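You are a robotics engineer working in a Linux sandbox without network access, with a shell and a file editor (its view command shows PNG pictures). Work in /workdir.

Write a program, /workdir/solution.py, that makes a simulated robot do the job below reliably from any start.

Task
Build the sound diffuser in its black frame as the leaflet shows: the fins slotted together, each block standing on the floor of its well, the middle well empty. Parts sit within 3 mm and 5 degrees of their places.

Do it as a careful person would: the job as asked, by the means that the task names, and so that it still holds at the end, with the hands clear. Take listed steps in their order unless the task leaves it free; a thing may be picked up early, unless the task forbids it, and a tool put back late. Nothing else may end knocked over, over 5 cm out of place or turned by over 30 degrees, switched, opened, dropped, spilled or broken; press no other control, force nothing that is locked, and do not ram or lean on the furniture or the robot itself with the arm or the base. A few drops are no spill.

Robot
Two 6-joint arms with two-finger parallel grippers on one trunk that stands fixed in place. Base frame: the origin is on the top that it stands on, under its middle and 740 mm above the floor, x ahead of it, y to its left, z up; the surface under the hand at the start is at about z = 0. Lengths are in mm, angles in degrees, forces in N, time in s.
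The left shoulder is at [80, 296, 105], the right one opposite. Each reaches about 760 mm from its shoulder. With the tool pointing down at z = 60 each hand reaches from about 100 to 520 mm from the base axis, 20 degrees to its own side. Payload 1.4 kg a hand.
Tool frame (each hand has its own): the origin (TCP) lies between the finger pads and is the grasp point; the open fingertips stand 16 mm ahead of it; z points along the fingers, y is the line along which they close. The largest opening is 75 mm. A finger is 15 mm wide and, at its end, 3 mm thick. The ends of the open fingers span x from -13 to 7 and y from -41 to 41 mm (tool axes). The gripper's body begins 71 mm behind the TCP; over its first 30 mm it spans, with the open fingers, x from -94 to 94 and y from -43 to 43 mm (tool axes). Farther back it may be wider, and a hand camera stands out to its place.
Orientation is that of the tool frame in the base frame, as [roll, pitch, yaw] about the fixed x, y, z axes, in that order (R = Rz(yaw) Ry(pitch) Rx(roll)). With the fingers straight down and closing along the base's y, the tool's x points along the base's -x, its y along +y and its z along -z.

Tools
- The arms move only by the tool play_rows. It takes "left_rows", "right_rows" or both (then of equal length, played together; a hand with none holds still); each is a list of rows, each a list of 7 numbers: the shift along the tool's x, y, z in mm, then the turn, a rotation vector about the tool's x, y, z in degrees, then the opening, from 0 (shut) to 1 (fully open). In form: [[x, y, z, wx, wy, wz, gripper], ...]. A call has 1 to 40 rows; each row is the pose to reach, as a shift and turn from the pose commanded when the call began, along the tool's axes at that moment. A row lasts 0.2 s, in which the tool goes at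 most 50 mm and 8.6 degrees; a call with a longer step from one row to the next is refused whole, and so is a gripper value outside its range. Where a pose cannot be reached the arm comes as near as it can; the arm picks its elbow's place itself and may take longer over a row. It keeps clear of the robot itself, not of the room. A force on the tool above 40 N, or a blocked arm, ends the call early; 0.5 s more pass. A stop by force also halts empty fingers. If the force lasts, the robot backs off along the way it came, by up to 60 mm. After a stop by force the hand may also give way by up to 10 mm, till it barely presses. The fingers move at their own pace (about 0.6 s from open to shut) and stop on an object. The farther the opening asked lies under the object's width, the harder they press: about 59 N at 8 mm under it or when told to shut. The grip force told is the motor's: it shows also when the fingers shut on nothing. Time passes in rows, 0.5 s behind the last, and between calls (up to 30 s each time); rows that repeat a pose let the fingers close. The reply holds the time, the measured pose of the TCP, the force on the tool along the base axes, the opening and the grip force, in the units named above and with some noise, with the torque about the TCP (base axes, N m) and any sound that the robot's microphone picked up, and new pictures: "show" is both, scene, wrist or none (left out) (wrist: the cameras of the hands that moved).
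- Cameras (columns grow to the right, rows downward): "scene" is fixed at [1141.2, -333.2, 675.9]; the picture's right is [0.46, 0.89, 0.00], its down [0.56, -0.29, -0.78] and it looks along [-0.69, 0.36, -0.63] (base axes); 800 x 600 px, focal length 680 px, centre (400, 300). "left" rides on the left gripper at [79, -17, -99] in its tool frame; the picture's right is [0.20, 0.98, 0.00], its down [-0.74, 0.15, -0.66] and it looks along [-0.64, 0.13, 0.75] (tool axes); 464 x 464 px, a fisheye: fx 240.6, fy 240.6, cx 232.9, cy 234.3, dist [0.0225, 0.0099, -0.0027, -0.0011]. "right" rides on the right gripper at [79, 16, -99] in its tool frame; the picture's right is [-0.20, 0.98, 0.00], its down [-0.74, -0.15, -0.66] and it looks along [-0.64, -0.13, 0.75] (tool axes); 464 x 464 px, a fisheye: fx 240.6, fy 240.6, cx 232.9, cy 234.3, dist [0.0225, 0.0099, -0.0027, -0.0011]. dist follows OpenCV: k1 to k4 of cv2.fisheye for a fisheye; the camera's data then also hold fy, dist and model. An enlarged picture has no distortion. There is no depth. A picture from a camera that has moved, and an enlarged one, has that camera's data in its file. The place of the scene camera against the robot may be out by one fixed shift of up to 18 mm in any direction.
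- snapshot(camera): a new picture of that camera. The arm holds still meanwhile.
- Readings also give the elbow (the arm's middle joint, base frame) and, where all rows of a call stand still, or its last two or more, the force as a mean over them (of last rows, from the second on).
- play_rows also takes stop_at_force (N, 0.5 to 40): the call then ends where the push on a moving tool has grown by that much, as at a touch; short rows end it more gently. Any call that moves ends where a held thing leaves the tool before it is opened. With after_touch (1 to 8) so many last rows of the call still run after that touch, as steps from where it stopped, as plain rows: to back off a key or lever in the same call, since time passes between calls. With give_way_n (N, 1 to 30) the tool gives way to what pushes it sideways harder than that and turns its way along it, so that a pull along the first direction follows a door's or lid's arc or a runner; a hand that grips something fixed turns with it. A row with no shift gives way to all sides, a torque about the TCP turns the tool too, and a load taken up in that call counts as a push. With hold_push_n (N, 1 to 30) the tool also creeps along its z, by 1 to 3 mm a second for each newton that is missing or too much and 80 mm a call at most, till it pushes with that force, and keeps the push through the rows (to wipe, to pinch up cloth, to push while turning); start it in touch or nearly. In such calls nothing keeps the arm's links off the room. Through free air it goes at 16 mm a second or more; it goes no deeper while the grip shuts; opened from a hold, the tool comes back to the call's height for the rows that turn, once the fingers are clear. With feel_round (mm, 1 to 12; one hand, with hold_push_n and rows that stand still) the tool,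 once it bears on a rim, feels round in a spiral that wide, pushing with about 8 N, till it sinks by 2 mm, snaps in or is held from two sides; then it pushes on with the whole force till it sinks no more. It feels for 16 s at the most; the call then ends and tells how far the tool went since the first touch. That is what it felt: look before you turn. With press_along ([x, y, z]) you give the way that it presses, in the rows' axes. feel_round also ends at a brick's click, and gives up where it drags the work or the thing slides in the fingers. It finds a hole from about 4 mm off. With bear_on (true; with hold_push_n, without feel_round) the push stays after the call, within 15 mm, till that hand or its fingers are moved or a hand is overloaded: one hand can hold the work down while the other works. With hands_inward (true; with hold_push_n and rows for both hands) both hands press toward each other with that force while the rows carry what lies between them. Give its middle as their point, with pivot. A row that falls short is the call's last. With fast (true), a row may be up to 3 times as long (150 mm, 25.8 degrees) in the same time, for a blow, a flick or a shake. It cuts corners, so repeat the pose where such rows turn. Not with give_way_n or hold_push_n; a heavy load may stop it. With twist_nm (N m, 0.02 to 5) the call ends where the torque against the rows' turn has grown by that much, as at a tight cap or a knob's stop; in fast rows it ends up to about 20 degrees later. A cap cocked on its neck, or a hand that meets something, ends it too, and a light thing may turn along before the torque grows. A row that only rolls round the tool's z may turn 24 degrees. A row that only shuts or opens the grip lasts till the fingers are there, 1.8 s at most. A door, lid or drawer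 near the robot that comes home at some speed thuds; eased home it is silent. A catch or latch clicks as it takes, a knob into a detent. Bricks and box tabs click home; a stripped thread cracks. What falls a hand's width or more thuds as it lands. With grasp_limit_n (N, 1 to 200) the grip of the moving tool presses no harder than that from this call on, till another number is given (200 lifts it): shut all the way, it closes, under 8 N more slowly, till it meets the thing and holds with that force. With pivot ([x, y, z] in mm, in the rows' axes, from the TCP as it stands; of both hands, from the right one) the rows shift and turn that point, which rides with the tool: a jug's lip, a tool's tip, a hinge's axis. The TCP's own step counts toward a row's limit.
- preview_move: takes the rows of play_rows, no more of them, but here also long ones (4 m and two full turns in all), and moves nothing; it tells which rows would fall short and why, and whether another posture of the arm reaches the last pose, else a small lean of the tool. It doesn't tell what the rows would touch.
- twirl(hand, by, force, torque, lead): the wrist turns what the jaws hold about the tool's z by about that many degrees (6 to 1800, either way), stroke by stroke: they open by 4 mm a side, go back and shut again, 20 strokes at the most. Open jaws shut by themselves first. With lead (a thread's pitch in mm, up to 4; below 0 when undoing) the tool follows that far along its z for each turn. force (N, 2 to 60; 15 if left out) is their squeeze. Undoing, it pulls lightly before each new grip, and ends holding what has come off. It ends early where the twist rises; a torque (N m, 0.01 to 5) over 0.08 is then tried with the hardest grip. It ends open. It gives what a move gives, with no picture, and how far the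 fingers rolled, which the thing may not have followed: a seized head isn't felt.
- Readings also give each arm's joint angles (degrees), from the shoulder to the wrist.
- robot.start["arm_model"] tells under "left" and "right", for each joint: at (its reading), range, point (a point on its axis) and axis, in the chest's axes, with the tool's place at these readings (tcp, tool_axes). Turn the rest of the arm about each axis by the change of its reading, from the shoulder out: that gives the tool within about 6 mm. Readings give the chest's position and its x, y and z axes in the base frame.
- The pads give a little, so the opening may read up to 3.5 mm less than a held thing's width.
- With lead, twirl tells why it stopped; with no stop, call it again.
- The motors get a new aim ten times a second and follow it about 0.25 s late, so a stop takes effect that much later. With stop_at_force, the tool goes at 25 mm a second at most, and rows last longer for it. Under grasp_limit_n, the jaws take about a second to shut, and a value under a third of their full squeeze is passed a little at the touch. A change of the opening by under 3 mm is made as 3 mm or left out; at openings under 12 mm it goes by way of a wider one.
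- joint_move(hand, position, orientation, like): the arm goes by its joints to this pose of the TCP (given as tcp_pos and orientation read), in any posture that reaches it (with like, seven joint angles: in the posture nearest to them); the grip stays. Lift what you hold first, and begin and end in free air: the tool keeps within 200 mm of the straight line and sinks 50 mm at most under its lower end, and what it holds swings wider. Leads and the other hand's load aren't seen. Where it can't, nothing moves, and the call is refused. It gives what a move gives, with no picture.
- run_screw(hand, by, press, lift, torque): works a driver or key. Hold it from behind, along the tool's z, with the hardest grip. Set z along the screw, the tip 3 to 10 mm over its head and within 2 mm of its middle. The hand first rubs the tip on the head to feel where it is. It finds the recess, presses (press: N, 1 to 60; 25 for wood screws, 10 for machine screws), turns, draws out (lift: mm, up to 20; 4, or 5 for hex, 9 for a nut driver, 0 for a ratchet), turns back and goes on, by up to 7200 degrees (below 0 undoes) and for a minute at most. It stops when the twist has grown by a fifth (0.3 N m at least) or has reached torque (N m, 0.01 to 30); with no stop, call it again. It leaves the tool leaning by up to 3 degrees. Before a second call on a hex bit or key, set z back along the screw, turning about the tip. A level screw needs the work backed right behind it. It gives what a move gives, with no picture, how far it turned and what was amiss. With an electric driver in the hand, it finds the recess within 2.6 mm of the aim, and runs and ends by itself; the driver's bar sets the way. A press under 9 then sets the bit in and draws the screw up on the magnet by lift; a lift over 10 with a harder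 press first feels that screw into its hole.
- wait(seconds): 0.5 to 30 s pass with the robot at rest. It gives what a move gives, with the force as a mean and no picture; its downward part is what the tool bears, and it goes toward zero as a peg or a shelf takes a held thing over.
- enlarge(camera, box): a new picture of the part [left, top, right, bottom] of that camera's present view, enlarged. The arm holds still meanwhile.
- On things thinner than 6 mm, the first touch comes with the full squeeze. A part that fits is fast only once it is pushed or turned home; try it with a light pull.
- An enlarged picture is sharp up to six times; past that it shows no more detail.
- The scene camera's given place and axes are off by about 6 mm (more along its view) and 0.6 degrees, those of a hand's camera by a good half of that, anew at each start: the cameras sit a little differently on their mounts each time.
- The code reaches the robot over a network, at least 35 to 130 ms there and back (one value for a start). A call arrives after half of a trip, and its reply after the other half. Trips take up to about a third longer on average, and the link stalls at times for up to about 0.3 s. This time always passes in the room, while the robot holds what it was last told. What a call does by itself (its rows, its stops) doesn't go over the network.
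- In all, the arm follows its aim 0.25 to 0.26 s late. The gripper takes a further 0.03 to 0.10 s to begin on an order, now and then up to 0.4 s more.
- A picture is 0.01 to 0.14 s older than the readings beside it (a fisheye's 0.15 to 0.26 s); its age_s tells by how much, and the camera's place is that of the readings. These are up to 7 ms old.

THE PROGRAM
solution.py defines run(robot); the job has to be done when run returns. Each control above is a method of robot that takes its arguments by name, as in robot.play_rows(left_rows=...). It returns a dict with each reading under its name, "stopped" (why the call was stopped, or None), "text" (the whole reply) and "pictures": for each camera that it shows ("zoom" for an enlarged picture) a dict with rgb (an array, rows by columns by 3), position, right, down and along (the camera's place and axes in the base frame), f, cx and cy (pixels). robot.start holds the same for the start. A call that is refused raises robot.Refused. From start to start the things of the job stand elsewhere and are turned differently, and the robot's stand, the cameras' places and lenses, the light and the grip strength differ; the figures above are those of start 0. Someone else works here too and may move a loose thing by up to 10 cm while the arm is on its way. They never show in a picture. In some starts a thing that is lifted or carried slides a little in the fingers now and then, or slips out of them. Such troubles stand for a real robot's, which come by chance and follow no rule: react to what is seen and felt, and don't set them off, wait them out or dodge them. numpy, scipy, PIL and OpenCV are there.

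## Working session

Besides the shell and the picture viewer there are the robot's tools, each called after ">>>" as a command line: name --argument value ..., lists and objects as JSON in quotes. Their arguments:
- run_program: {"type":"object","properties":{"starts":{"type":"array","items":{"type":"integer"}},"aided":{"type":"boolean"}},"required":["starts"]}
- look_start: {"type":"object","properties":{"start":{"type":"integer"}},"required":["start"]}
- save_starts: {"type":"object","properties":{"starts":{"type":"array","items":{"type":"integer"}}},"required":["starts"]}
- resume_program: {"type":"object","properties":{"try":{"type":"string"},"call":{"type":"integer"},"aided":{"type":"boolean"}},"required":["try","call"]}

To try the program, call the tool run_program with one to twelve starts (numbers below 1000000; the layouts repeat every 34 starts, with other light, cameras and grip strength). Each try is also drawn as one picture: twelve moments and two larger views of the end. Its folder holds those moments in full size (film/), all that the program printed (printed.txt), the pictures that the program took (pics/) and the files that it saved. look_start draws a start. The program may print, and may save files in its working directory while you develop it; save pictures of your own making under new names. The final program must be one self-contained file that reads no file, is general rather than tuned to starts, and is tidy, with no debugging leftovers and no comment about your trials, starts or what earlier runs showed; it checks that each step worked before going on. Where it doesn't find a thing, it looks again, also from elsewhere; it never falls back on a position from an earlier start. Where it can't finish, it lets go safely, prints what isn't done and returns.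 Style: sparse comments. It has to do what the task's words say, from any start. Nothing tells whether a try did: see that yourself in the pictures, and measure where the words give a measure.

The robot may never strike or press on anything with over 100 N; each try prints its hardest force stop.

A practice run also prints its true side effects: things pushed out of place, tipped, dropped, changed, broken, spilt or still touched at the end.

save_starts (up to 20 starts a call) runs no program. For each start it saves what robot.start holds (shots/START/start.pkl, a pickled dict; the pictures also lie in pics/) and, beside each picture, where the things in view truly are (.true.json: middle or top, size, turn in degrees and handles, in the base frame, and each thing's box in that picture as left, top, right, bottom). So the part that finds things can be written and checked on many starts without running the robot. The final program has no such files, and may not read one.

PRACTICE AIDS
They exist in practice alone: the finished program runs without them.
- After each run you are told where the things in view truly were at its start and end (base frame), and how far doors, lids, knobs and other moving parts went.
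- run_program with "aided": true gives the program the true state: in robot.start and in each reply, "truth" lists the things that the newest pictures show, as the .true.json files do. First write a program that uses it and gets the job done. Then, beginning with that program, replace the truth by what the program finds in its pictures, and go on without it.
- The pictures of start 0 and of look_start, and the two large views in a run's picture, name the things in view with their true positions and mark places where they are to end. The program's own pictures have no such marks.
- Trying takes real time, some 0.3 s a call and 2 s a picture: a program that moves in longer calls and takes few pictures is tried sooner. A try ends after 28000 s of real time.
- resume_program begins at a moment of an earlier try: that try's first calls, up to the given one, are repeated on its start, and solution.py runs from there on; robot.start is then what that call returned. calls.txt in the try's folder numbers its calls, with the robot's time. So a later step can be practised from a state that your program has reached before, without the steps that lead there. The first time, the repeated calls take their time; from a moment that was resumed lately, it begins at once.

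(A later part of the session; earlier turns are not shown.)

```bash
cd /workdir && cat src/job.py
```

```text
# The job

# The leaflet's view from above.
PATTERN = [['padauk', 'maple', 'walnut', 'bamboo', 'padauk'],
           ['bamboo', 'walnut', None, 'padauk', 'maple'],
           ['walnut', 'maple', 'bamboo', 'maple', 'walnut']]
SEATS = ([('long', planar(0, y * PITCH, 0, FLOOR)) for y in (0.5, -0.5)] +
         [('short', planar(x * PITCH, 0, 90, FLOOR)) for x in (1.5, 0.5, -0.5, -1.5)] +
         [(kind, planar((c - 2) * PITCH, (1 - r) * PITCH, 0, FLOOR))
          for kind in HEIGHT for c in range(4, -1, -1) for r in range(3) if PATTERN[r][c] == kind])
LOOKOUTS = [pose(tool_axes(heading, tilt) @ rot(EX, swing), p) for p, heading, tilt, swing in (
    ((330, -190, 270), -65, -20, -28), ((305, -38, 325), -57, -21, -28), ((520, -90, 250), -60, -15, -42),
    ((440, -300, 300), -90, -10, -40), ((240, 20, 250), -30, -25, -20))]
PARTS = [*LENGTH, *HEIGHT]
TABLE = (50, 820, -410, 300)
# Seen from the rack: where the frame is out of the hand's way, and where a fin is stood for a new grip.
ASIDE, STAND = planar(-280, -200, -12), planar(-275, -325, -8)
GRIP_DEPTH = {'maple': 13.0, 'bamboo': 15.0, 'padauk': 15.0, 'walnut': 22.0}
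TILTS = [*range(0, 135, 5), *range(-120, -45, 10)]
# Within this distance of the shoulder the fingers may also lean toward the camera's side.
CRAMPED, INWARD = 165, [-10, -20, -30]
NUDGED = 8, 8
QUARTERS = [planar(0, 0, 90 * k) for k in range(4)]
NOTHING = np.zeros((0, 4))


def choose(options):
    for option in options:
        return option
    raise Trouble('a place is out of reach')


def upright(T, z=0.0):
    return planar(*T[:2, 3], yaw_of(T), z)


def raised(T, z):
    return moved(T, (0, 0, z))


def radius_of(T):
    return math.dist(T[:2, 3], SHOULDER[:2])


def bearing(point):
    return math.degrees(math.atan2(point[1] - SHOULDER[1], point[0] - SHOULDER[0]))


def outward(T):
    """The pose, turned end for end if its x points toward the shoulder."""
    return T if T[:2, 0] @ (T[:2, 3] - SHOULDER[:2]) > 0 else T @ QUARTERS[2]


def vantage(point, turn, distance):
    """A pose of the hand at which its camera sees that point past the fingers."""
    R = tool_axes(bearing(point) + turn, np.interp(math.dist(point[:2], SHOULDER[:2]), (500, 700), (25, 55)))
    return within_reach(pose(R, point - R @ (*CAMERA[:2], distance)))


def lying(kind):
    """The pose of a block that lies along x, its middle over the origin."""
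    return pose(rot(EY, 90), (-HEIGHT[kind] / 2, 0, BLOCK / 2))


def sides(kind):
    """The turns that bring a block into its own place again."""
    return [flip @ quarter for flip in (np.eye(4), pose(rot(EX, 180), (0, 0, HEIGHT[kind]))) for quarter in QUARTERS]


def hold(tilt, x, low):
    """A grip in a thing's own frame: the fingertips stand at x and reach down to the height low."""
    R = tool_axes(0, tilt)
    tips = np.array([(-5, 0, 16), (6, 0, 16)]) @ R.T
    return pose(R, (x - (R @ (-1, 0, 10))[0], 0, low - tips[:, 2].min()))


def middle_hold(tilt):
    """A grip on a fin that keeps the fingers inside its middle well."""
    return hold(tilt, (tilt - 19) / 7, FIN_HEIGHT - 14)


def block_hold(kind, tilt):
    return hold(tilt, 0, HEIGHT[kind] - GRIP_DEPTH[kind])


class Job:
    def __init__(self, robot):
        start = robot.start
        reading, pic = read_pose(start), start['pictures']['right']
        self.world = World(reading, inv(reading) @ View(pic).T)
        self.world.observe(self.world.view(pic), self.world.hand)
        self.arm = Arm(robot, self.world)
        self.frame = self.rack = self.home = None
        self.sights, self.tried = [], []

    def loose(self, *kinds):
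        return [t for t in self.world.things if t.kind in kinds and t.parent in (None, self.rack)]

    def seated(self, *kinds):
        return [t for t in self.world.things if t.kind in kinds and t.parent and t.parent is self.frame]

    def missing(self, kind):
        return sum(k == kind for k, _ in SEATS) - sum(t.kind == kind for t in self.world.things)

    def empty_seats(self):
        return [(kind, seat) for kind, seat in SEATS if all(apart(t.T, seat)[0] > 15 for t in self.seated(kind))]

    # Looking

    def try_out(self, view, kind, guesses, least, doubt, parent=None):
        """Add a thing to the world at the guess that the picture bears out best, if it does."""
        if guesses:
            thing = self.world.add(kind, guesses[0], parent, 0, 0)
            if self.world.seek(view, thing, guesses, least, doubt):
                return thing
            self.world.remove(thing)

    def find_frame(self, view, like, hidden):
        if self.frame and self.sees_frame(view):
            return True
        facing = yaw_of(self.frame.T) if self.frame else 0
        guesses = [T @ planar(0, 0, 180 * round((facing - yaw_of(T)) / 180))
                   for _, T in spot(view, like['black'], hidden, (*FRAME_SIZE, RIM), 9, (250, 750, -400, 200))[:4]]
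        if guesses and self.frame:
            return self.world.seek(view, self.frame, guesses, 0.4, (20, 5))
        if guesses:
            self.frame = self.try_out(view, 'frame', guesses, 0.4, (20, 5))
        return bool(guesses and self.frame)

    def find_rack(self, view, like, hidden):
        for _, T in spot(view, like['fin'], hidden, (110, 215, 30), 9, (600, 900, -300, 200))[:1]:
            self.rack = self.world.add('rack', T @ planar(0, 0, -180 * round(yaw_of(T) / 180)), None, 0, 0)
            for y in RACK_SLOTS:
                self.world.add('short', planar(0, y, 0, RACK_FLOOR), self.rack, (1, 0.3, 0), 0)
            self.world.seek(view, self.rack, [self.rack.T], 0.2, (10, 5))

    def sort_fins(self, view):
        """Tell the long fins in the rack from the short ones by their overhang."""
        like = likeness(view)['fin']
        overhang = [(x, 0, z) for x in (-95, -88, -81, -74) for z in (12, 20, 28)]
        for fin in sorted(self.loose(*LENGTH), key=lambda f: -lookup(view, like, apply(f.place, overhang)).mean())[:2]:
            fin.kind = 'long'
        self.world.observe(view, self.rack)

    def find_blocks(self, view, like, hidden, kind):
        height = HEIGHT[kind]
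        spots = spot(view, like[kind], hidden, (BLOCK, BLOCK, height), 3.5, TABLE)
        if self.home is not None:
            spots += [(score, T @ lying(kind)) for score, T in spot(view, like[kind], hidden, (height, BLOCK, BLOCK), 3.5, TABLE)]
        spots.sort(key=lambda s: -s[0])
        while self.missing(kind):
            guesses = [T for score, T in spots if score > 0.52 and room([T], core(kind), self.world.things, False) > 0]
            if not (guesses and self.try_out(view, kind, guesses[:10], 0.47, (5, 8))):
                break

    def mistaken(self, view, block):
        """Whether a block that seemed to lie fits the picture better standing."""
        T = block.T
        if T[2, 2] > 0.9:
            return False
        stood = planar(*apply(T, core(block.kind)[0, :3])[:2], math.degrees(math.atan2(T[1, 2], T[0, 2])))
        stands, lies = (self.world.best_fit(view, block, NUDGED).quality for block.T in (stood, T))
        return stands > max(lies + 0.05, 0.47)

    def sight(self):
        """Take a picture and keep it, with the likeness of its colours and with what the hand hides."""
        arm, view = self.arm, self.arm.look()
        if not arm.load:
            self.world.observe(view, self.world.hand)
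        self.sights.append((view, likeness(view), covered(view, self.world.bodies([arm.load] if arm.load else []))))
        return self.sights[-1]

    def survey(self):
        """Look over the table from three places, or from more if need be, and find the loose things anew."""
        arm, world = self.arm, self.world
        arm.lift(max(200 - arm.place[2, 3], 20))
        arm.anchor()
        stale, frame_seen, self.sights = self.loose(*HEIGHT), False, []
        for k, goal in enumerate(LOOKOUTS):
            if k > 2 and frame_seen and self.rack and self.missing('short') >= 0 and not any(map(self.missing, HEIGHT)):
                break
            if room([goal], arm.outline(), self.world.others(world.hand)) < 15:
                continue
            arm.travel(goal)
            while stale:
                world.remove(stale.pop())
            view, like, hidden = self.sight()
            frame_seen |= self.find_frame(view, like, hidden)
            if self.rack:
                world.observe(view, self.rack, 0.3)
            for block in self.loose(*HEIGHT):
                fit = world.fit(view, block)
                if self.mistaken(view, block) or not world.accept(view, fit, 0.3) and fit.count > 30:
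                    world.remove(block)
            if not self.rack:
                self.find_rack(view, like, hidden)
            if not self.loose('leaflet'):
                score, T = spot_leaflet(view, like['paper'])
                if score > 0.55:
                    world.add('leaflet', T, None, 0, 0)
            for kind in filter(self.missing, HEIGHT):
                self.find_blocks(view, like, hidden, kind)
            if k >= 2 and self.missing('short') < 0:
                self.sort_fins(view)
        if not (frame_seen and self.rack):
            raise Trouble('the frame or the rack is not to be seen')
        if self.home is None:
            self.home = self.frame.place

    def look_at(self, point, turn, distance):
        arm = self.arm
        arm.opening = OPEN
        goals = (vantage(point, turn, distance + more) for more in range(0, 200, 40))
        arm.travel(choose(T for T in goals if room([T], arm.outline(), self.world.things) > 12))
        return self.sight()[0]

    def find_seated(self, kind):
        """Look whether a missing part stands in its seat."""
        for turn in (-40, 40):
            view = self.look_at(apply(self.frame.place, (0, 0, 60)), turn, 170)
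            self.check_frame(view)
        return self.try_out(view, kind, [seat for k, seat in self.empty_seats() if k == kind], 0.55, None, self.frame)

    def find_fin(self, kind):
        """Look closely for a missing fin along the rack's empty grooves and where fins are stood."""
        view = self.look_at(apply(self.rack.place, (-70, 0, 20)), 10, 90)
        self.world.observe(view, self.rack)
        taken = [fin.T[1, 3] for fin in self.loose(*LENGTH) if fin.parent]
        grooves = [planar(x, y, 0, RACK_FLOOR) for y in RACK_SLOTS for x in range(-90, 21, 10) if all(abs(y - t) > 10 for t in taken)]
        stand = self.rack.place @ STAND
        return (self.try_out(view, kind, grooves, 0.38, ((4, 0.3, 0), 0), self.rack) or
                self.try_out(self.look_at(stand[:3, 3], 30, 150), kind, [stand], 0.5, NUDGED))

    def find_tumbled(self, kind):
        """Look closely for a missing part that lies anyhow on other things."""
        world, size = self.world, np.ptp(extent(kind), axis=0)
        known = world.bodies([t for t in world.things if t.kind == kind or kind in LENGTH and t is not self.frame])[:-1]
        colours = ('fin', 'maple') if kind in LENGTH else (kind,)
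        score, T = spot_tumbled([(view, np.where(hidden | covered(view, known), np.float32(0.4), sum(map(like.get, colours))))
                                 for view, like, hidden in self.sights], size, TABLE)
        T, part = outward(T), None
        for turn in (30, -30) if score > 0.25 else ():
            view = self.look_at(apply(T, size * EZ / 2), turn, 120)
            self.sees_frame(view)
            if part:
                world.observe(view, part, 0.35)
            else:
                part = self.try_out(view, kind, [T, T @ pose(rot(EX, 180), size * EZ)], 0.4, ((5, 4, 4), 6))
        return part

    def sees_frame(self, view):
        self.world.loosen(self.frame, (0.4, 0.4, 0), (0, 0, 0.2))
        fit = self.world.best_fit(view, self.frame, NUDGED)
        jumped = fit.doubt and apart(fit.D @ self.frame.place, self.frame.place)[0] > 12
        return not jumped and self.world.accept(view, fit, 0.34)

    def check_frame(self, view):
        if not self.sees_frame(view):
            raise Trouble('the frame is not where it was')

    def check_part(self, view, part, least, doubt=None):
        if not self.world.observe(view, part, least, doubt):
            self.world.remove(part)
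            raise Trouble(f'a {part.kind} part is not where it was')

    def check_held(self, view, thing, slide=8, gain=0.12):
        across = np.rint(np.abs(thing.T[1, :3]))
        doubt = (5, 5, slide) * (1 - across), 8 * across
        if not self.world.observe(view, thing, 0.25, doubt, gain):
            swings = [turned(thing.T, EY, degrees, (0, 0, 10)) for degrees in range(-90, 91, 15)]
            swung = self.world.seek(view, thing, swings, 0.35, doubt)
            raise Trouble(f'a {thing.kind} part ' + ('has swung round in the fingers' if swung else 'is not seen in the fingers'))

    def watch(self, thing, slide=0, gain=0.12):
        """See anew how the held part stands to the frame. How far it has slid down shows only while its foot is free."""
        view = self.arm.look()
        self.check_frame(view)
        self.check_held(view, thing, slide, gain)

    def height_over(self, thing, seat):
        """How far the higher end of a part stands above its seat."""
        half = LENGTH.get(thing.kind, 0) / 2
        return apply(inv(self.frame.place @ seat) @ thing.place, [(-half, 0, 0), (half, 0, 0)])[:, 2].max()

    # Holding

    def failed_twice(self, T):
        """Whether the hand has gripped twice near this pose since the last part was seated."""
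        return sum(mm < 15 and degrees < 12 for mm, degrees in (apart(T, old) for old in self.tried)) > 1

    def shut_on(self, width):
        if not -2.5 < self.arm.grip(0) - width < 4:
            raise Trouble('the fingers missed')

    def attach(self, thing):
        """Note that the fingers have squared and centred a thing between them."""
        T = inv(self.arm.place) @ thing.place
        k = np.abs(T[1, :3]).argmax()
        T = turned(T, np.cross(T[:3, k] * np.sign(T[1, k]), EY), math.degrees(1), (0, 0, 10))
        T = moved(T, -apply(T, core(thing.kind)[0, :3]) * EY)
        self.world.put(thing, T, self.world.hand, 1.5 - 1.1 * np.eye(3)[k], 0.7)

    def carry(self, thing, T):
        """The pose of the hand at which the held thing stands at T."""
        return T @ inv(thing.T)

    def set_down(self, thing, T, opening, squeeze=FULL_SQUEEZE):
        arm = self.arm
        goal = self.carry(thing, T)
        arm.line(raised(goal, 15), raised(goal, -2), mm=5, learn=0, squeeze=squeeze)
        high = (arm.place - goal)[2, 3]
        if high > 17:
            arm.lift(30)
            raise Trouble('something is in the way')
        if high > 6:
            arm.line(raised(arm.place, -2), learn=0, squeeze=squeeze)
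        self.world.leave(thing, moved(T, (thing.place - T)[:3, 3] * (1, 1, 0)), *level_sigmas(T, 1.5, 1.5))
        arm.grip(opening)

    # Blocks

    def block_grips(self, block, poses, gap, wanted, without=(), rolls=(0,)):
        """For each tilt, the cost and the turn of the best grip with which a block goes through these poses."""
< truncated lines 324-512 >
...       arm.opening = width + 18
        arm.travel(raised(frame.place @ grip, 40))
        self.check_frame(arm.look())
        arm.line(raised(frame.place @ grip, 20), frame.place @ grip, mm=8)
        self.shut_on(width)
        held, shift = inv(arm.place) @ frame.place, (goal - frame.place)[:3, 3]
        arm.line(moved(goal, 9 * shift / np.linalg.norm(shift) - EZ) @ inv(held), mm=8, learn=0)
        self.world.leave(frame, upright(arm.place @ held), (4, 4, 0), (0, 0, 4))
        arm.grip(width + 14)
        arm.lift(60)
        self.check_frame(arm.look())

    def push_home(self):
        """Push the finished diffuser toward its first place, with both fingertips on its wall."""
        arm, frame = self.arm, self.frame
        push = planar(0, -FRAME_SIZE[1] / 2 - 6, 90) @ hold(52, 0, 15)
        home = inv(frame.place) @ self.home
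        turn = np.clip(max(yaw_of(home), 5 - math.degrees(math.atan2(*home[:2, 3]))), -10, 10)
        goal = planar(*self.home[:2, 3], yaw_of(frame.place) + turn) @ push
        arm.opening = OPEN
        arm.travel(raised(frame.place @ planar(0, -25) @ push, 25))
        self.check_frame(arm.look())
        arm.line(frame.place @ planar(0, -12) @ push, frame.place @ push, goal, mm=8, learn=0)
        arm.line(moved(goal, 0.8 * (goal - arm.place)[:3, 3] * (1, 1, 0)), mm=8, learn=0)
        self.world.leave(frame, upright(arm.place @ inv(push)), (6, 6, 0), (0, 0, 5))
        arm.line(raised(frame.place @ planar(0, -30) @ push, 30), learn=0)
        self.check_frame(arm.look())

    # Fins

    def fin_way(self, fin):
        """Poses of the hand that take a fin out of the rack. The farther it is, the less of its corner is pinched, and the more askew."""
        pinches = ([(depth, 0, 0) for depth in range(26, 13, -3)] + [(14, 2, 2), (14, 4, 2)] +
                   [(12 - skew / 6, skew, 2) for skew in range(4, 15, 2)] + [(10, 12, twist) for twist in range(4, 25, 2)])
        for (depth, skew, twist), tilt in itertools.product(pinches, np.arange(52, 61, 0.5)):
            corner = fin.place @ planar(depth - LENGTH[fin.kind] / 2, 0, 0, FIN_HEIGHT - 2.5 - 0.6 * depth)
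            # Without the twist, this roll lays the fingertip's edge flat on the fin.
            R = rot(EX, skew / math.tan(math.radians(tilt)) + twist) @ tool_axes(skew, tilt)
            first, square = (corner @ pose(S, -16 * S[:, 2]) for S in (R, tool_axes(0, tilt + skew / 6)))
            if apply(first, CAMERA)[2] > 20.5 and easy([first], 7 - skew / 5):
                out = choose(T for T in (moved(square, (-back, 0, 14)) for back in range(8, 110, 3)) if easy([T], 12))
                return [first, moved(first, (-0.5 * skew, 0, 2)), out, moved(out, (-20, 0, 45))]
        raise Trouble('a fin is out of reach')

    def stand_space(self, kind, stand):
        poses = [stand @ hold(54, x - LENGTH[kind] / 2, 13) for x in (5, 35, 65)]
        return np.vstack([swept(poses, hand_points(24)), swept([stand], balls(shell(kind)) + (0, 0, 0, 20))])

    def fin_space(self):
        """Balls that fill the room which the hand needs till all fins are out of the rack."""
        clouds = [NOTHING]
        for fin in self.loose(*LENGTH):
            if fin.parent:
                poses = [moved(T, (-back, 0, 0)) for T in self.fin_way(fin)[:3] for back in (0, 22)]
                clouds += [swept(poses, hand_points(24)), self.stand_space(fin.kind, self.rack.place @ STAND)]
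        return np.vstack(clouds)

    def draw_fin(self, fin):
        arm, world = self.arm, self.world
        arm.opening = 24
        arm.travel(moved(self.fin_way(fin)[0], fin.place[:3, :3] @ (-22, 0, 22)))
        view = arm.look()
        world.observe(view, self.rack)
        world.observe(view, fin)
        first, *out = self.fin_way(fin)
        arm.line(moved(first, fin.place[:3, :3] @ (-11, 0, 5)), mm=4, learn=0)
        arm.creep(first)
        arm.grip(0)
        self.attach(fin)
        if world.gap < 1.5:
            raise Trouble('the fingers missed a fin')
        arm.line(*out, mm=5, learn=0)

    def stand_fin(self, fin, stand):
        """Set a fin down on its edge, far end first where the camera would else touch the table. A light grip lets it level itself."""
        low = max(23 - apply(self.carry(fin, stand), CAMERA)[2], 0)
        pitch = math.degrees(low / (LENGTH[fin.kind] + 110))
        self.set_down(fin, stand @ turned(np.eye(4), EY, pitch, (LENGTH[fin.kind] / 2, 0, 0)), 13, 12)
        fin.T = upright(fin.T)

    def edge_grip(self, fin):
        """A grip across a lying fin, near an end and as deep as what it lies on allows, if there is one."""
        fixed = [t for t in self.world.others(fin) if t.kind not in HEIGHT]
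        face = pose(rot(EX, -math.copysign(90, fin.place[2, 1])), EZ * FIN_HEIGHT / 2)
        for low, tilt, end in itertools.product((-8, -5, -2), range(20, 57, 2), QUARTERS[::2]):
            grip = face @ end @ hold(tilt, 14 - LENGTH[fin.kind] / 2, low)
            T = fin.place @ grip
            if easy([T, raised(T, 15)], 6) and room([T], hand_points(46), fixed) > -2:
                return grip

    def perch(self, fin, grip, block):
        """A pose of a fin on top of this block, to which the grip brings it and from which it can be pinched anew, if there is one."""
        others = self.world.others(fin, block)
        for yaw in sorted(range(-165, 181, 15), key=abs):
            T = planar(*block.place[:2, 3], yaw, HEIGHT[block.kind])
            poses = [T @ grip, T @ grip @ pose(None, -30 * EZ), outward(T) @ hold(52, 22 - LENGTH[fin.kind] / 2, 12)]
            if (easy([raised(P, z) for P in poses for z in (0, 60)]) and hand_room(poses, 52, others) > 12
                    and room([T], balls(shell(fin.kind)), others) > 12):
                return T

    def right_fin(self, fin):
        """Take a lying fin by its edges and stand it on a walnut block, where the level hand is clear of the table."""
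        arm, world, grip = self.arm, self.world, self.edge_grip(fin)
        if grip is None:
            raise Trouble('a lying fin is out of reach')
        cloud = np.vstack([self.stand_space(fin.kind, self.rack.place @ STAND), swept(rise(fin.place @ grip, 100, 30), hand_points(52))])
        self.clear(cloud)
        walnuts = [block for block in self.loose('walnut') if abs(block.place[2, 2]) > 0.99]
        if all(self.perch(fin, grip, block) is None for block in walnuts):
            grid = (Thing('walnut', planar(x, y, bearing((x, y)))) for x in range(420, 580, 25) for y in range(-100, 101, 25))
            spots = [spot.T for spot in grid if room([np.eye(4)], cloud, [spot], False) > 15
                     and room([spot.T], balls(shell('walnut')), world.things, False) > 30 and self.perch(fin, grip, spot) is not None]
            any(self.shift_block(block, spots) for block in walnuts)
        block, perch = choose((block, T) for block in walnuts if (T := self.perch(fin, grip, block)) is not None)
        arm.opening = 52
        arm.travel(within_reach(raised(fin.place @ grip, 30)))
        self.check_part(arm.look(), fin, 0.3, NUDGED)
        arm.line(raised(fin.place @ grip, 12), mm=4, learn=0)
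        arm.creep(raised(fin.place @ grip, -3))
        self.shut_on(FIN_HEIGHT)
        self.attach(fin)
        arm.lift(30)
        arm.travel(self.carry(fin, raised(perch, 25)), 24)
        view = arm.look()
        self.check_part(view, block, 0.25, NUDGED)
        self.check_held(view, fin)
        self.set_down(fin, planar(*block.place[:2, 3], yaw_of(perch), perch[2, 3]), 52)
        fin.T = outward(fin.T)
        arm.line(arm.place @ pose(None, -30 * EZ), mm=5, learn=0)

    def middle_grip(self, fin, seat):
        """A grip on the middle of a standing fin that also serves in its seat, if there is one."""
        return next((g for g in map(middle_hold, range(10, 54, 2))
                     if easy([raised(T @ g, z) for T in (fin.place, self.frame.place @ seat) for z in (0, 55)], 7)), None)

    def grip_middle(self, fin, seat):
        """Take a standing fin by its middle."""
        arm, world = self.arm, self.world
        grip, foot = self.middle_grip(fin, seat), fin.place[2, 3]
        if grip is None:
            raise Trouble('the middle of a fin is out of reach')
        if arm.opening != 13:
            arm.opening = 30
            arm.travel(within_reach(raised(fin.place @ grip, 35)))
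            self.check_part(arm.look(), fin, 0.35, NUDGED)
        for _ in range(3):
            arm.line(fin.place @ moved(grip, (-15, 0, -4 if arm.opening == 13 else 16)), fin.place @ grip, mm=6)
            self.shut_on(4)
            self.attach(fin)
            view = arm.look()
            self.check_frame(view)
            if not world.seek(view, fin, [fin.T @ planar(x, 0) for x in range(-15, 16, 3)], 0.3, ((1, 0, 0), 0)):
                raise Trouble('a fin is not seen in the fingers')
            if abs((inv(fin.T) - grip)[0, 3]) < 4:
                return arm.lift(30)
            arm.grip(13)
            world.leave(fin, upright(fin.place, foot), (1, 1, 0), (0, 0, 1))
        raise Trouble('the fingers miss the middle of a fin')

    def seat_fin(self, fin, seat):
        """Dip the near end into its groove, draw it against the groove's back, level the fin and push it down."""
        arm = self.arm
        lean, clear, dip, entry, back, side = (3, 28, 12, 2, 2, 0) if fin.kind == 'long' else (6, 45, 19, -0.3, 1, 0.7)
        aim, near_end = side * EY, -LENGTH[fin.kind] / 2 * EX

        def at(x, z, pitch=lean, yaw=0):
            return self.carry(fin, self.frame.place @ seat @ turned(pose(rot(EY, -pitch), aim + (x, 0, z)), EZ, yaw, near_end))

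        arm.travel(within_reach(at(entry, clear + 10)), 10)
        for swing, gain in ((0, 0.12), (1.5, 0.12), (-1.5, 0.01), (0, 0.01)):
            self.watch(fin, 8, gain)
            arm.line(at(entry, clear), at(back, dip), mm=4, learn=0)
            self.watch(fin)
            miss = apply(inv(self.frame.place @ seat), fin.place[:3, 3]) - back * EX
            arm.line(at(-5, dip), at(-5, 9, 0, swing), at(-4.5, 6, 0, -swing), at(-4, 1, 0), at(-1, -9, 0), mm=2.5, learn=0)
            self.watch(fin)
            if self.height_over(fin, seat) < 4:
                return self.release(fin, seat, 16)
            aim = aim - np.clip(miss, -2, 2) * (1, 1, 0)
            arm.line(raised(arm.place, 20), within_reach(at(entry, clear + 10)), mm=8)
        raise Trouble('a fin does not go in')

    def fill_grooves(self, kind, seat):
        if self.frame_astray():
            self.move_frame(self.rack.place @ ASIDE)
        fin = min(self.loose(kind), key=lambda f: (f.place[2, 2] < 0.8 and self.edge_grip(f) is None, bool(f.parent), f.place[1, 3]))
        if fin.parent:
            self.clear(self.fin_space())
        elif fin.place[2, 2] < 0.8:
            self.right_fin(fin)
        if radius_of(fin.place) > 560 or self.middle_grip(fin, seat) is None:
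            self.draw_fin(fin)
            self.arm.travel(self.carry(fin, raised(self.rack.place @ STAND, 35)), 24)
            self.check_frame(self.arm.look())
            self.stand_fin(fin, self.rack.place @ STAND)
        self.grip_middle(fin, seat)
        self.seat_fin(fin, seat)

    # The whole job

    def put_down(self, thing):
        """Leave the held thing at a free place on the table."""
        arm, others = self.arm, self.world.others(thing)
        if thing.kind in LENGTH:
            drag = [Thing('frame', T) for T in between(self.frame.place, self.rack.place @ ASIDE, 25, 6)]
            stands = [self.rack.place @ moved(STAND, (x, y, 0)) for x in (0, -40, 40) for y in range(0, 320, 20)]
            stand = max((T for T in stands if easy([self.carry(thing, T)])),
                        key=lambda T: min(room([np.eye(4)], self.stand_space(thing.kind, T), others + drag, False), 5))
            arm.travel(self.carry(thing, raised(stand, 35)), 24)
            self.stand_fin(thing, stand)
            arm.grip(24)
            return arm.lift(45)
        places = (T @ side for laid in (np.eye(4), lying(thing.kind))
                  for T in self.free_spots(thing, NOTHING, laid) for side in sides(thing.kind))
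        self.put_block(thing, choose(T for T in places if easy([self.carry(thing, raised(T, z)) for z in (0, 25)])
                                     and hand_room([self.carry(thing, T)], 52, others) > 3))

    def recover(self):
        arm = self.arm
        if arm.load and arm.grip(0) < 1.5:
            self.world.remove(arm.load)
        if not arm.load:
            arm.grip(min(max(self.world.gap + 12, 24), OPEN))
        self.survey()
        if arm.load:
            self.put_down(arm.load)
            self.survey()

    def work(self):
        for kind in filter(self.missing, PARTS):
            if not (self.find_seated(kind) or kind in LENGTH and self.find_fin(kind)):
                part = self.find_tumbled(kind)
                if part and kind in HEIGHT:
                    self.dig_out(part)
        for kind, seat in self.empty_seats():
            if not self.loose(kind):
                raise Trouble(f'no {kind} part is to be seen')
            (self.fill_grooves if kind in LENGTH else self.fill_well)(kind, seat)
            self.tried = []
        for _ in range(3):
            if (inv(self.frame.place) @ self.home)[1, 3] > 20:
                self.push_home()
        self.arm.travel(LOOKOUTS[0])

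    def let_go(self):
        """Leave whatever is held, at a free place or else on what lies below it, and raise the hand."""
        arm = self.arm
        with contextlib.suppress(Trouble, ValueError):
            if arm.load:
                self.put_down(arm.load)
        with contextlib.suppress(Trouble):
            if arm.load:
                drop = swept([arm.place], arm.outline())[:, 2].min()
                arm.line(raised(arm.place, -drop), mm=4, learn=0, stop_at_force=15)
        with contextlib.suppress(Trouble):
            arm.grip(min(self.world.gap + 12, OPEN))
            arm.lift(max(200 - arm.place[2, 3], 20))

    def finish(self, step):
        """Work on through setbacks, looking anew after each, till all is done or one part has failed too often."""
        setbacks = collections.Counter()
        while max(setbacks.values(), default=0) < 8:
            try:
                step()
                return self.work()
            except (Trouble, ValueError) as trouble:
                print(f'Setback: {trouble}')
                setbacks[len(self.empty_seats())] += 1
                step = self.recover
        self.let_go()


def run(robot):
    job = Job(robot)
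    park_left(robot)
    job.finish(job.survey)
    left = collections.Counter(kind for kind, _ in job.empty_seats())
    if left:
        print('Not done. Parts still to be placed:', ', '.join(f'{n} {kind}' for kind, n in left.items()))
    else:
        print('The diffuser is built.')
```

```bash
cd /workdir && sed -n 320,515p src/job.py; cat src/kin.py
```

```text
    # Blocks

    def block_grips(self, block, poses, gap, wanted, without=(), rolls=(0,)):
        """For each tilt, the cost and the turn of the best grip with which a block goes through these poses."""
        others, best = self.world.others(block, *without), {}
        tilts = TILTS + INWARD * (radius_of(block.place) < CRAMPED)
        for tilt, side, roll in itertools.product(tilts, sides(block.kind), rolls):
            turn = side @ planar(0, 0, roll) @ planar(-math.copysign(roll / 4, tilt), 0)
            way = [T @ turn @ block_hold(block.kind, tilt) for T in poses]
            T, top = way[-1], (poses[-1] @ side)[2, 2]
            if top > -0.5 and abs(T[2, 1]) < 0.5 and T[2, 2] < -0.3 and easy(way) and not self.failed_twice(T):
                clear = hand_room(rise(T, T[2, 3] + 110, 22), gap, others)
                q, stretch = joints(T)
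                cost = abs(q[5]) / 8 + abs(q[4] - 90) / 3 + 5 * max(wanted - clear, 0) + max(30 - stretch, 0) / 2 + 2 * abs(roll)
                if clear > 0 and cost < best.get(tilt, (math.inf,))[0]:
                    best[tilt] = cost, turn
        return best

    def pick_grips(self, block, *without):
        """A lying block may also be taken askew, for the fingers roll it square as they shut."""
        rolls = (0,) if block.place[2, 2] > 0.9 else (0, -14, 14, -28, 28)
        return self.block_grips(block, [raised(block.place, 30), block.place], 56, 8, without, rolls)

    def take_block(self, block, picks, places):
        """Lift a block with the best grip that also serves where it goes, and name its sides as they will stand there."""
        arm = self.arm
        tilt = min(picks.keys() & places.keys(), key=lambda t: picks[t][0] + places[t][0] + abs(t - 10) / 2)
        grip = picks[tilt][1] @ block_hold(block.kind, tilt)
        self.tried.append(block.place @ grip)
        arm.opening = 58
        arm.travel(within_reach(raised(block.place @ grip, 40)))
        view = arm.look()
        if self.mistaken(view, block):
            raise Trouble(f'a {block.kind} block stands that seemed to lie')
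        self.check_part(view, block, 0.45 if block.place[2, 3] < 8 and block.place[2, 2] > 0.99 else 0.3, NUDGED)
        goal = block.place @ grip
        arm.line(moved(goal, 22 * (EZ - goal[2, 1] * goal[:3, 1])), goal, mm=8)
        self.shut_on(BLOCK)
        block.T = block.T @ picks[tilt][1] @ inv(places[tilt][1])
        self.attach(block)
        arm.lift(25)

    def free_spots(self, block, cloud, laid):
        """Places for a block on the table, outside that cloud, the roomiest first."""
        others, body = self.world.others(block), balls(shell(block.kind))
        spots = [planar(x, y, bearing((x, y))) @ laid
                 for x in range(150, 700, 15) for y in np.arange((self.rack.place @ STAND)[1, 3], 150, 15)]

        def merit(T):
            free = min(room([T], body, others, False), room([np.eye(4)], cloud, [Thing(block.kind, T)], False) + 20)
            return min(free, 45) - abs(radius_of(T) - 300) / 40

        return sorted((T for T in spots if 200 < radius_of(T) < 570), key=merit, reverse=True)[:60:4]

    def put_block(self, block, T):
        self.arm.travel(self.carry(block, raised(T, 25)), 24)
        self.check_held(self.arm.look(), block)
        if hand_room([self.carry(block, T)], 40, self.world.others(block)) < -2:
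            raise Trouble('a block has turned in the fingers')
        self.set_down(block, T, 52)
        self.arm.lift(35)

    def shift_block(self, block, spots):
        """Bring a block to the first of these places that a grip serves."""
        picks = self.pick_grips(block)
        for T in spots if picks else ():
            places = self.block_grips(block, [raised(T, 25), T], 52, 6)
            if picks.keys() & places.keys() and any(0 <= tilt < 70 for tilt in places):
                self.take_block(block, picks, places)
                self.put_block(block, T)
                return True
        return False

    def set_aside(self, block, cloud=NOTHING):
        """Stand a block at a free place. One that lies and can't be stood up at once is laid where it can."""
        return any(self.shift_block(block, self.free_spots(block, cloud, laid)) for laid in (np.eye(4), QUARTERS[1] @ lying(block.kind)))

    def way_in(self, seat):
        """Poses of a block, seen from its seat: leaning, it dips into the well, slides against the fins there and is righted."""
        def beside(d):
            return max([HEIGHT[t.kind] for t in self.seated(*HEIGHT) if math.dist(t.T[:3, 3], seat[:3, 3] + PITCH * d) < 15] + [44])

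        inner = np.r_[np.abs(seat[:2, 3]) < (1.5 * PITCH, 0.5 * PITCH), False]
        side = np.where(inner, [1 if beside(e) < beside(-e) else -1 for e in (EX, EY, EZ)], -np.sign(seat[:3, 3])) * (1, 1, 0)
        hover = max(map(beside, (EX, -EX, EY, -EY))) + 12
        steps = ((0, -4, hover, 0), (0, -4, 42, 7), (-3.5, -4, 38, 7), (-3.5, -4, 27, 7), (5.5, 5, 27, 7), (4, 4, 22, 1.5),
                 (1, 1, 12, 0), (0, 0, -8, 0))
        return [moved(turned(np.eye(4), np.cross(EZ, side * inner), lean, side * BLOCK / 2), side * np.where(inner, a, b) + z * EZ)
                for a, b, z, lean in steps]

    def seat_block(self, block, seat):
        arm, way = self.arm, self.way_in(seat)

        def at(step, shift=(0, 0, 0)):
            return self.carry(block, self.frame.place @ seat @ moved(step, shift))

        arm.travel(within_reach(raised(at(way[0]), 15), 14), 28)
        for shift, yaw in (((0, 0, 0), 0), ((1.5, 1.5, -2), 1.5), ((-1.5, -1.5, -2), -1.5)):
            self.watch(block, 8)
            arm.line(at(way[0], (0, 0, -6)), at(way[1]), mm=6, learn=0)
            self.watch(block)
            arm.line(*(at(planar(0, 0, yaw) @ step, shift) for step in way[2:]), mm=2.5, learn=0)
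            self.watch(block)
            if self.height_over(block, seat) < 6:
                return self.release(block, seat, 46)
            arm.line(raised(arm.place, 15), at(way[0]), mm=8)
        raise Trouble(f'a {block.kind} block does not go in')

    def release(self, part, seat, opening):
        """Let go of a part in its seat. If it is then seen to stand high, press it down once more."""
        arm, grip = self.arm, self.arm.place
        for again in range(3):
            if again:
                arm.line(raised(grip, 15), grip, mm=8)
                arm.grip(0)
                arm.line(raised(grip, -12), mm=3, learn=0)
            arm.line(arm.place, learn=0)
            arm.grip(opening)
            self.world.put(part, seat, self.frame, 0.3, 0.3)
            arm.lift(40)
            view = arm.look()
            self.check_frame(view)
            self.check_part(view, part, 0.2, ((0, 0, 4), (0, 2, 0)))
            if self.height_over(part, seat) < 3:
                return self.world.put(part, seat, self.frame, 0.3, 0.3)
        self.world.remove(part)
        raise Trouble(f'a {part.kind} part stays above its seat')

    def fill_well(self, kind, seat):
        for _ in range(4):
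            blocks = sorted(self.loose(kind), key=lambda b: radius_of(b.place))
            way = [self.frame.place @ seat @ step for step in self.way_in(seat)[:-1] + [np.eye(4)]]
            places = self.block_grips(blocks[0], way, 44, 3)
            for block in blocks:
                picks = self.pick_grips(block)
                if picks.keys() & places.keys():
                    self.take_block(block, picks, places)
                    return self.seat_block(block, seat)
            if self.frame_astray() and self.pick_grips(blocks[0]):
                self.move_frame(self.rack.place @ ASIDE)
            else:
                self.dig_out(blocks[0])
        raise Trouble(f'no grip brings a {kind} block into its well')

    def dig_out(self, block):
        """Set a block aside, after moving the neighbours or the frame that keep the fingers from it."""
        body = swept([block.place], balls(shell(block.kind)))

        def gap(thing):
            return room([np.eye(4)], body, [thing], False)

        for _ in range(4):
            if self.set_aside(block):
                return
            near = sorted((other for other in self.loose(*HEIGHT) if other is not block and gap(other) < 70), key=gap)
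            if self.pick_grips(block, *near):
                any(self.set_aside(other, body + (0, 0, 0, 70)) for other in near)
            elif body[:, 2].min() < 8 and self.pick_grips(block, self.frame, *near):
                goals = [self.frame.place @ turn @ planar(50, 0) @ inv(turn) for turn in QUARTERS]
                self.move_frame(max(goals, key=lambda T: gap(Thing('frame', T))), block)
        raise Trouble(f'a {block.kind} block is out of reach')

    # The frame

    def frame_astray(self):
        mm, degrees = apart(self.frame.place, self.rack.place @ ASIDE)
        return mm > 22 or degrees > 7

    def handles(self):
        """Grips on the frame's wall or on a part in it, with what they hold and its width."""
        for tilt in range(10, 56, 5):
            yield planar(0, 6 - FRAME_SIZE[1] / 2) @ hold(tilt, 0, FLOOR + 5), self.frame, 12
            for fin in self.seated('long'):
                yield fin.T @ middle_hold(tilt), fin, 4
            for block, quarter in itertools.product(self.seated(*HEIGHT), QUARTERS):
                yield block.T @ quarter @ block_hold(block.kind, tilt), block, BLOCK

    def clear(self, cloud):
        """Move the blocks that stand in this cloud of balls."""
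        cloud = cloud[cloud[:, 2] - cloud[:, 3] < HEIGHT['walnut'] + 15]
        for block in self.loose(*HEIGHT):
            if room([np.eye(4)], cloud, [block], False) < 8 and not self.set_aside(block, cloud):
                raise Trouble(f'a {block.kind} block is in the way')

    def move_frame(self, goal, *stuck):
        arm, frame = self.arm, self.frame
        way = [frame.place] + between(frame.place, goal, 25, 6)
        grip, width = choose((grip, width) for grip, part, width in self.handles()
                             if easy([raised(T @ grip, z) for T in (frame.place, goal) for z in (0, 40)])
                             and room([frame.place @ grip], hand_points(width + 14), [t for t in self.seated(*SHAPES) if t is not part]) > 3
                             and room([T @ grip for T in way], hand_points(width + 18), stuck) > 8)
        self.clear(np.vstack([self.fin_space(), swept(way[1:], balls(shell('frame'))), swept([T @ grip for T in way], hand_points(width))]))
        arm.opening = width + 18
        arm.travel(raised(frame.place @ grip, 40))
        self.check_frame(arm.look())
        arm.line(raised(frame.place @ grip, 20), frame.place @ grip, mm=8)
"""Builds the sound diffuser with the right arm and its hand camera.

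Things are found by their colour and then tracked by fitting their edges. The frame is drawn aside so that the hand
reaches the rack, filled in the leaflet's order and pushed back. Lengths are in mm, angles in degrees.
"""
import collections
import contextlib
import functools
import itertools
import math

import cv2
import numpy as np
from scipy.spatial import ConvexHull
from scipy.spatial.transform import Rotation

# Poses and the arm's kinematics

EX, EY, EZ = np.eye(3)


def rot(axis, degrees):
    return cv2.Rodrigues(np.asarray(axis, float) * math.radians(degrees))[0]


def pose(R=None, p=(0, 0, 0)):
    T = np.eye(4)
    if R is not None:
        T[:3, :3] = R
    T[:3, 3] = p
    return T


def inv(T):
    return pose(T[:3, :3].T, -T[:3, :3].T @ T[:3, 3])


def apply(T, P):
    return np.asarray(P, float) @ T[:3, :3].T + T[:3, 3]


def rotvec(R):
    return np.degrees(Rotation.from_matrix(R).as_rotvec())


def tool_axes(heading, tilt):
    """Fingers leaning by tilt from straight down toward heading, closing on a level line."""
    return rot(EZ, heading) @ rot(EY, -tilt) @ np.diag([-1.0, 1.0, -1.0])


SHOULDER, CAMERA = np.array([60.0, -300, 105]), (79.0, 16.0, -99.0)
LOW = np.array([-148, -88, 14, -88, 2, -118.0])
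HIGH = np.array([173, 118, 170, 88, 178, 118.0])


def joints(T):
    """The right arm's joint angles for a tool pose, and the stretch (mm) left in it."""
    x, z = T[:3, 0], T[:3, 2]
    w = T[:3, 3] - 166.3 * z - 44 * x - SHOULDER
    az = math.atan2(w[1], w[0])
    er = np.array([math.cos(az), math.sin(az), 0])
    et = np.array([-er[1], er[0], 0])
    lean = math.atan2(z @ er, -z[2])
    r = math.hypot(w[0], w[1]) - 20 - 74 * math.sin(lean)
    h = w[2] + 74 * math.cos(lean)
    d = math.hypot(r, h)
    a, b = 264.0, 252.24
    bend = math.acos(np.clip((d * d - a * a - b * b) / (2 * a * b), -1, 1))
    q2 = math.degrees(math.atan2(r, h) - math.atan2(b * math.sin(bend), a + b * math.cos(bend)))
    q3 = math.degrees(bend) + 13.76
    q4 = 180 - math.degrees(lean) - q2 - q3
    q5 = 90 - math.degrees(math.asin(np.clip(z @ et, -1, 1)))
    x0 = -(math.cos(lean) * er + math.sin(lean) * EZ)
    q6 = math.degrees(math.atan2(np.cross(x0, x) @ z, x0 @ x))
    return np.array([math.degrees(az), q2, q3, q4, q5, q6]), a + b - d


def chain(q):
    """The right arm at these angles: the tool's pose, and each joint's axis and a point on it."""
    points = np.array([(60, -300, 64), (80, -300, 105), (80, -300, 369), (325, -300, 429), (325, -300, 355), (325, -300, 355.0)])
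    axes = np.array([EZ, EY, EY, EY, -EX, -EZ])
    T = np.eye(4)
    for i, turn in enumerate(np.asarray(q) - (0, 0, 90, 90, 90, 0)):
        points[i], axes[i] = apply(T, points[i]), T[:3, :3] @ axes[i]
        T = pose(None, points[i]) @ pose(rot(axes[i], turn)) @ pose(None, -points[i]) @ T
    return T @ pose(tool_axes(0, 0), (281, -300, 188.7)), axes, points
```

```bash
cd /workdir && cat tmp/t140.py; cat tmp/mock.py; cat tmp/t133.py; ls runs | tail -30; tail -30 runs/074_start249/printed.txt; tail -30 runs/074_start249/calls.txt | cut -c1-250
```

```text
exec(open('/workdir/tmp/dev.py').read())
import re,collections
P=pickle.load(open('runs/075_start249/prev.pkl','rb'))
D=[]
for way,t in P:
    m=re.search(r"\(row (\d+): ([^;]*); short by ([\d.]+)",t)
    rows=re.search(r'short: row ([\d, ]+)',t)
    if not m: D.append((way,None,t[:30]));continue
    D.append((way,int(rows.group(1).split(',')[0])-1,m.group(2)))
if __name__=='__main__':
  print(collections.Counter(d[2] for d in D))
  hp=hand_points(58);out=[]
  for way,k,why in D:
    if k is None or 'body' not in why: continue
    T=way[k];C=swept([T],hp);r=np.hypot(C[:,0],C[:,1])-C[:,3];i=r.argmin()
    out.append((tuple(hp[i].round()),C[i,:3].round(),round(r[i]),round(room([T],hp,[],False)),k,len(way)))
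  cam=[o for o in out if o[0][0]==79]
  for o in sorted(cam,key=lambda o:o[1][2])[::2]: print('cam',*o[1:])
  for o in sorted([o for o in out if o[0][0]!=79],key=lambda o:o[1][2])[::2]: print(*map(int,o[0]),*o[1:])
"""dry run of the planning from a surveyed state: no pictures, ideal arm.  mock.py state.pkl ..."""
exec(open('/workdir/tmp/dev.py').read())
import traceback,time
class Fake:
    Refused=RuntimeError
    def __init__(s,job): s.job=job;s.T=chain(job.arm.aim)[0];s.gap=job.world.gap;s.n=0;s.t=0;s.least=99
    def reply(s):
        s.n+=1;s.t+=.7
        return dict(right_tcp_pos=s.T[:3,3],right_orientation=Rotation.from_matrix(s.T[:3,:3]).as_euler('xyz',degrees=True),right_finger_gap=s.gap,stopped=None,text='',right_gripper_force=55,right_ft_force=[0,0,0])
    def joint_move(s,**k): return s.reply()
    def play_rows(s,right_rows,**k):
        w=right_rows[-1];s.T=s.T@pose(Rotation.from_rotvec(np.radians(w[3:6])).as_matrix(),w[:3]);s.t+=.2*len(right_rows)
        if w[6]>0: s.gap=w[6]*75
        elif s.gap>1 and s.was>0:
            p=apply(s.job.arm.place,(0,0,10));t=min(s.job.world.things,key=lambda t:room([pose(None,p)],np.zeros((1,4)),[t],False))
            s.gap=(3 if t.place[2,2]>.8 else 33) if t.kind in LENGTH else 11.8 if t.kind=='frame' else 35
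        s.was=w[6];return s.reply()
    was=1
Job.mistaken=lambda *a:False
World.observe=World.seek=lambda *a,**k:True
Arm.look=lambda s:None;Job.sees_frame=lambda *a:True
def dry(path,verbose=False):
    job=state(path);job.arm.robot=r=Fake(job);job.arm.lead*=0;job.arm.aim=job.world.q.copy();r.T=chain(job.arm.aim)[0];t=time.process_time()
    try:
        job.work();print(path,'ok',r.n,round(r.t),'cpu',round(time.process_time()-t),np.round(apart(job.frame.place,job.home)))
    except Exception as e: print(path,len(job.empty_seats()),repr(e),' '.join(f'{f.name}:{f.lineno}' for f in traceback.extract_tb(e.__traceback__)[-4:]))
    return job
if __name__=='__main__':
    for p in sys.argv[1:]: dry(p[5:] if p.startswith('runs/') else p)
__name__='x';exec(open('/workdir/tmp/mock.py').read())
if sys.argv[1]=='old':
    hp=hand_points;hand_points=functools.cache(lambda g:hp(g)[:-3])
rng=np.random.default_rng(5);res=[]
states=[s[5:] for r in ('067_start215','067_start216','067_start220') for s in sorted(glob.glob(f'runs/{r}/state*.pkl'))]
def fresh(path):
    job=state(path);job.arm.robot=r=Fake(job);job.arm.lead*=0;job.arm.aim=job.world.q.copy();r.T=chain(job.arm.aim)[0];return job
for n in range(int(sys.argv[2])):
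    while True:
        job=fresh(states[rng.integers(len(states))])
        if job.empty_seats() and (job.empty_seats()[0][0] in LENGTH)==(n%4==3) and job.seated('long'): break
    kind,seat=job.empty_seats()[0];b=job.loose(kind)[0]
    for o in job.loose(kind)[1:] if kind in HEIGHT else (): job.world.remove(o)
    while True:
        b.parent=None;P=planar(rng.uniform(200,600),rng.uniform(-330,30),rng.uniform(0,360))
        b.T=P@(lying(kind) if kind in HEIGHT else pose(rot(EX,90),(0,17,2)))
        if radius_of(P)<560 and room([b.T],balls(shell(kind)),job.world.others(b),False)>3: break
    try: (job.fill_well if kind in HEIGHT else job.fill_grooves)(kind,seat);res.append('ok')
    except Exception as e: res.append(f'[{n} {kind} {P[:2,3].round()} {e}]')
print(sys.argv[1],res.count('ok'),len(res),*[r for r in res if r!='ok'])
071_start227
071_start228
071_start229
071_start230
071_start231
071_start232
071_start233
071_start234
071_start236
071_start237
071_start238
071_start239
072_start231
072_start232
072_start233
072_start234
073_start234
074_start240
074_start241
074_start242
074_start243
074_start244
074_start245
074_start247
074_start248
074_start249
074_start266
074_start267
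074_start268
075_start249
Setback: stopped in row 9 (right hand): the held thing left the tool; the commanded pose is now the measured one
Setback: the arm fell short
Setback: the arm fell short
Setback: the arm fell short
Setback: the arm fell short
Setback: the arm fell short
Setback: the arm fell short
Setback: the arm fell short
Not done. Parts still to be placed: 2 bamboo, 3 padauk, 4 walnut
268 515.6 s play_rows
269 516.8 s play_rows
270 517.5 s joint_move
271 521.4 s play_rows
272 522.1 s play_rows
273 526.8 s play_rows
274 527.5 s play_rows
275 532.9 s play_rows
276 533.7 s play_rows
277 540.7 s play_rows
278 541.5 s play_rows
279 543.4 s play_rows
280 544.8 s play_rows
281 545.5 s play_rows
282 546.3 s play_rows
283 547.1 s play_rows
284 547.8 s play_rows
285 548.6 s play_rows
286 549.4 s play_rows
287 550.1 s play_rows
288 550.9 s play_rows
289 551.7 s play_rows
290 552.4 s play_rows
291 553.2 s play_rows
292 554.0 s play_rows
293 554.8 s play_rows
294 558.2 s play_rows
295 559.0 s play_rows
296 559.9 s play_rows
297 560.7 s play_rows
```

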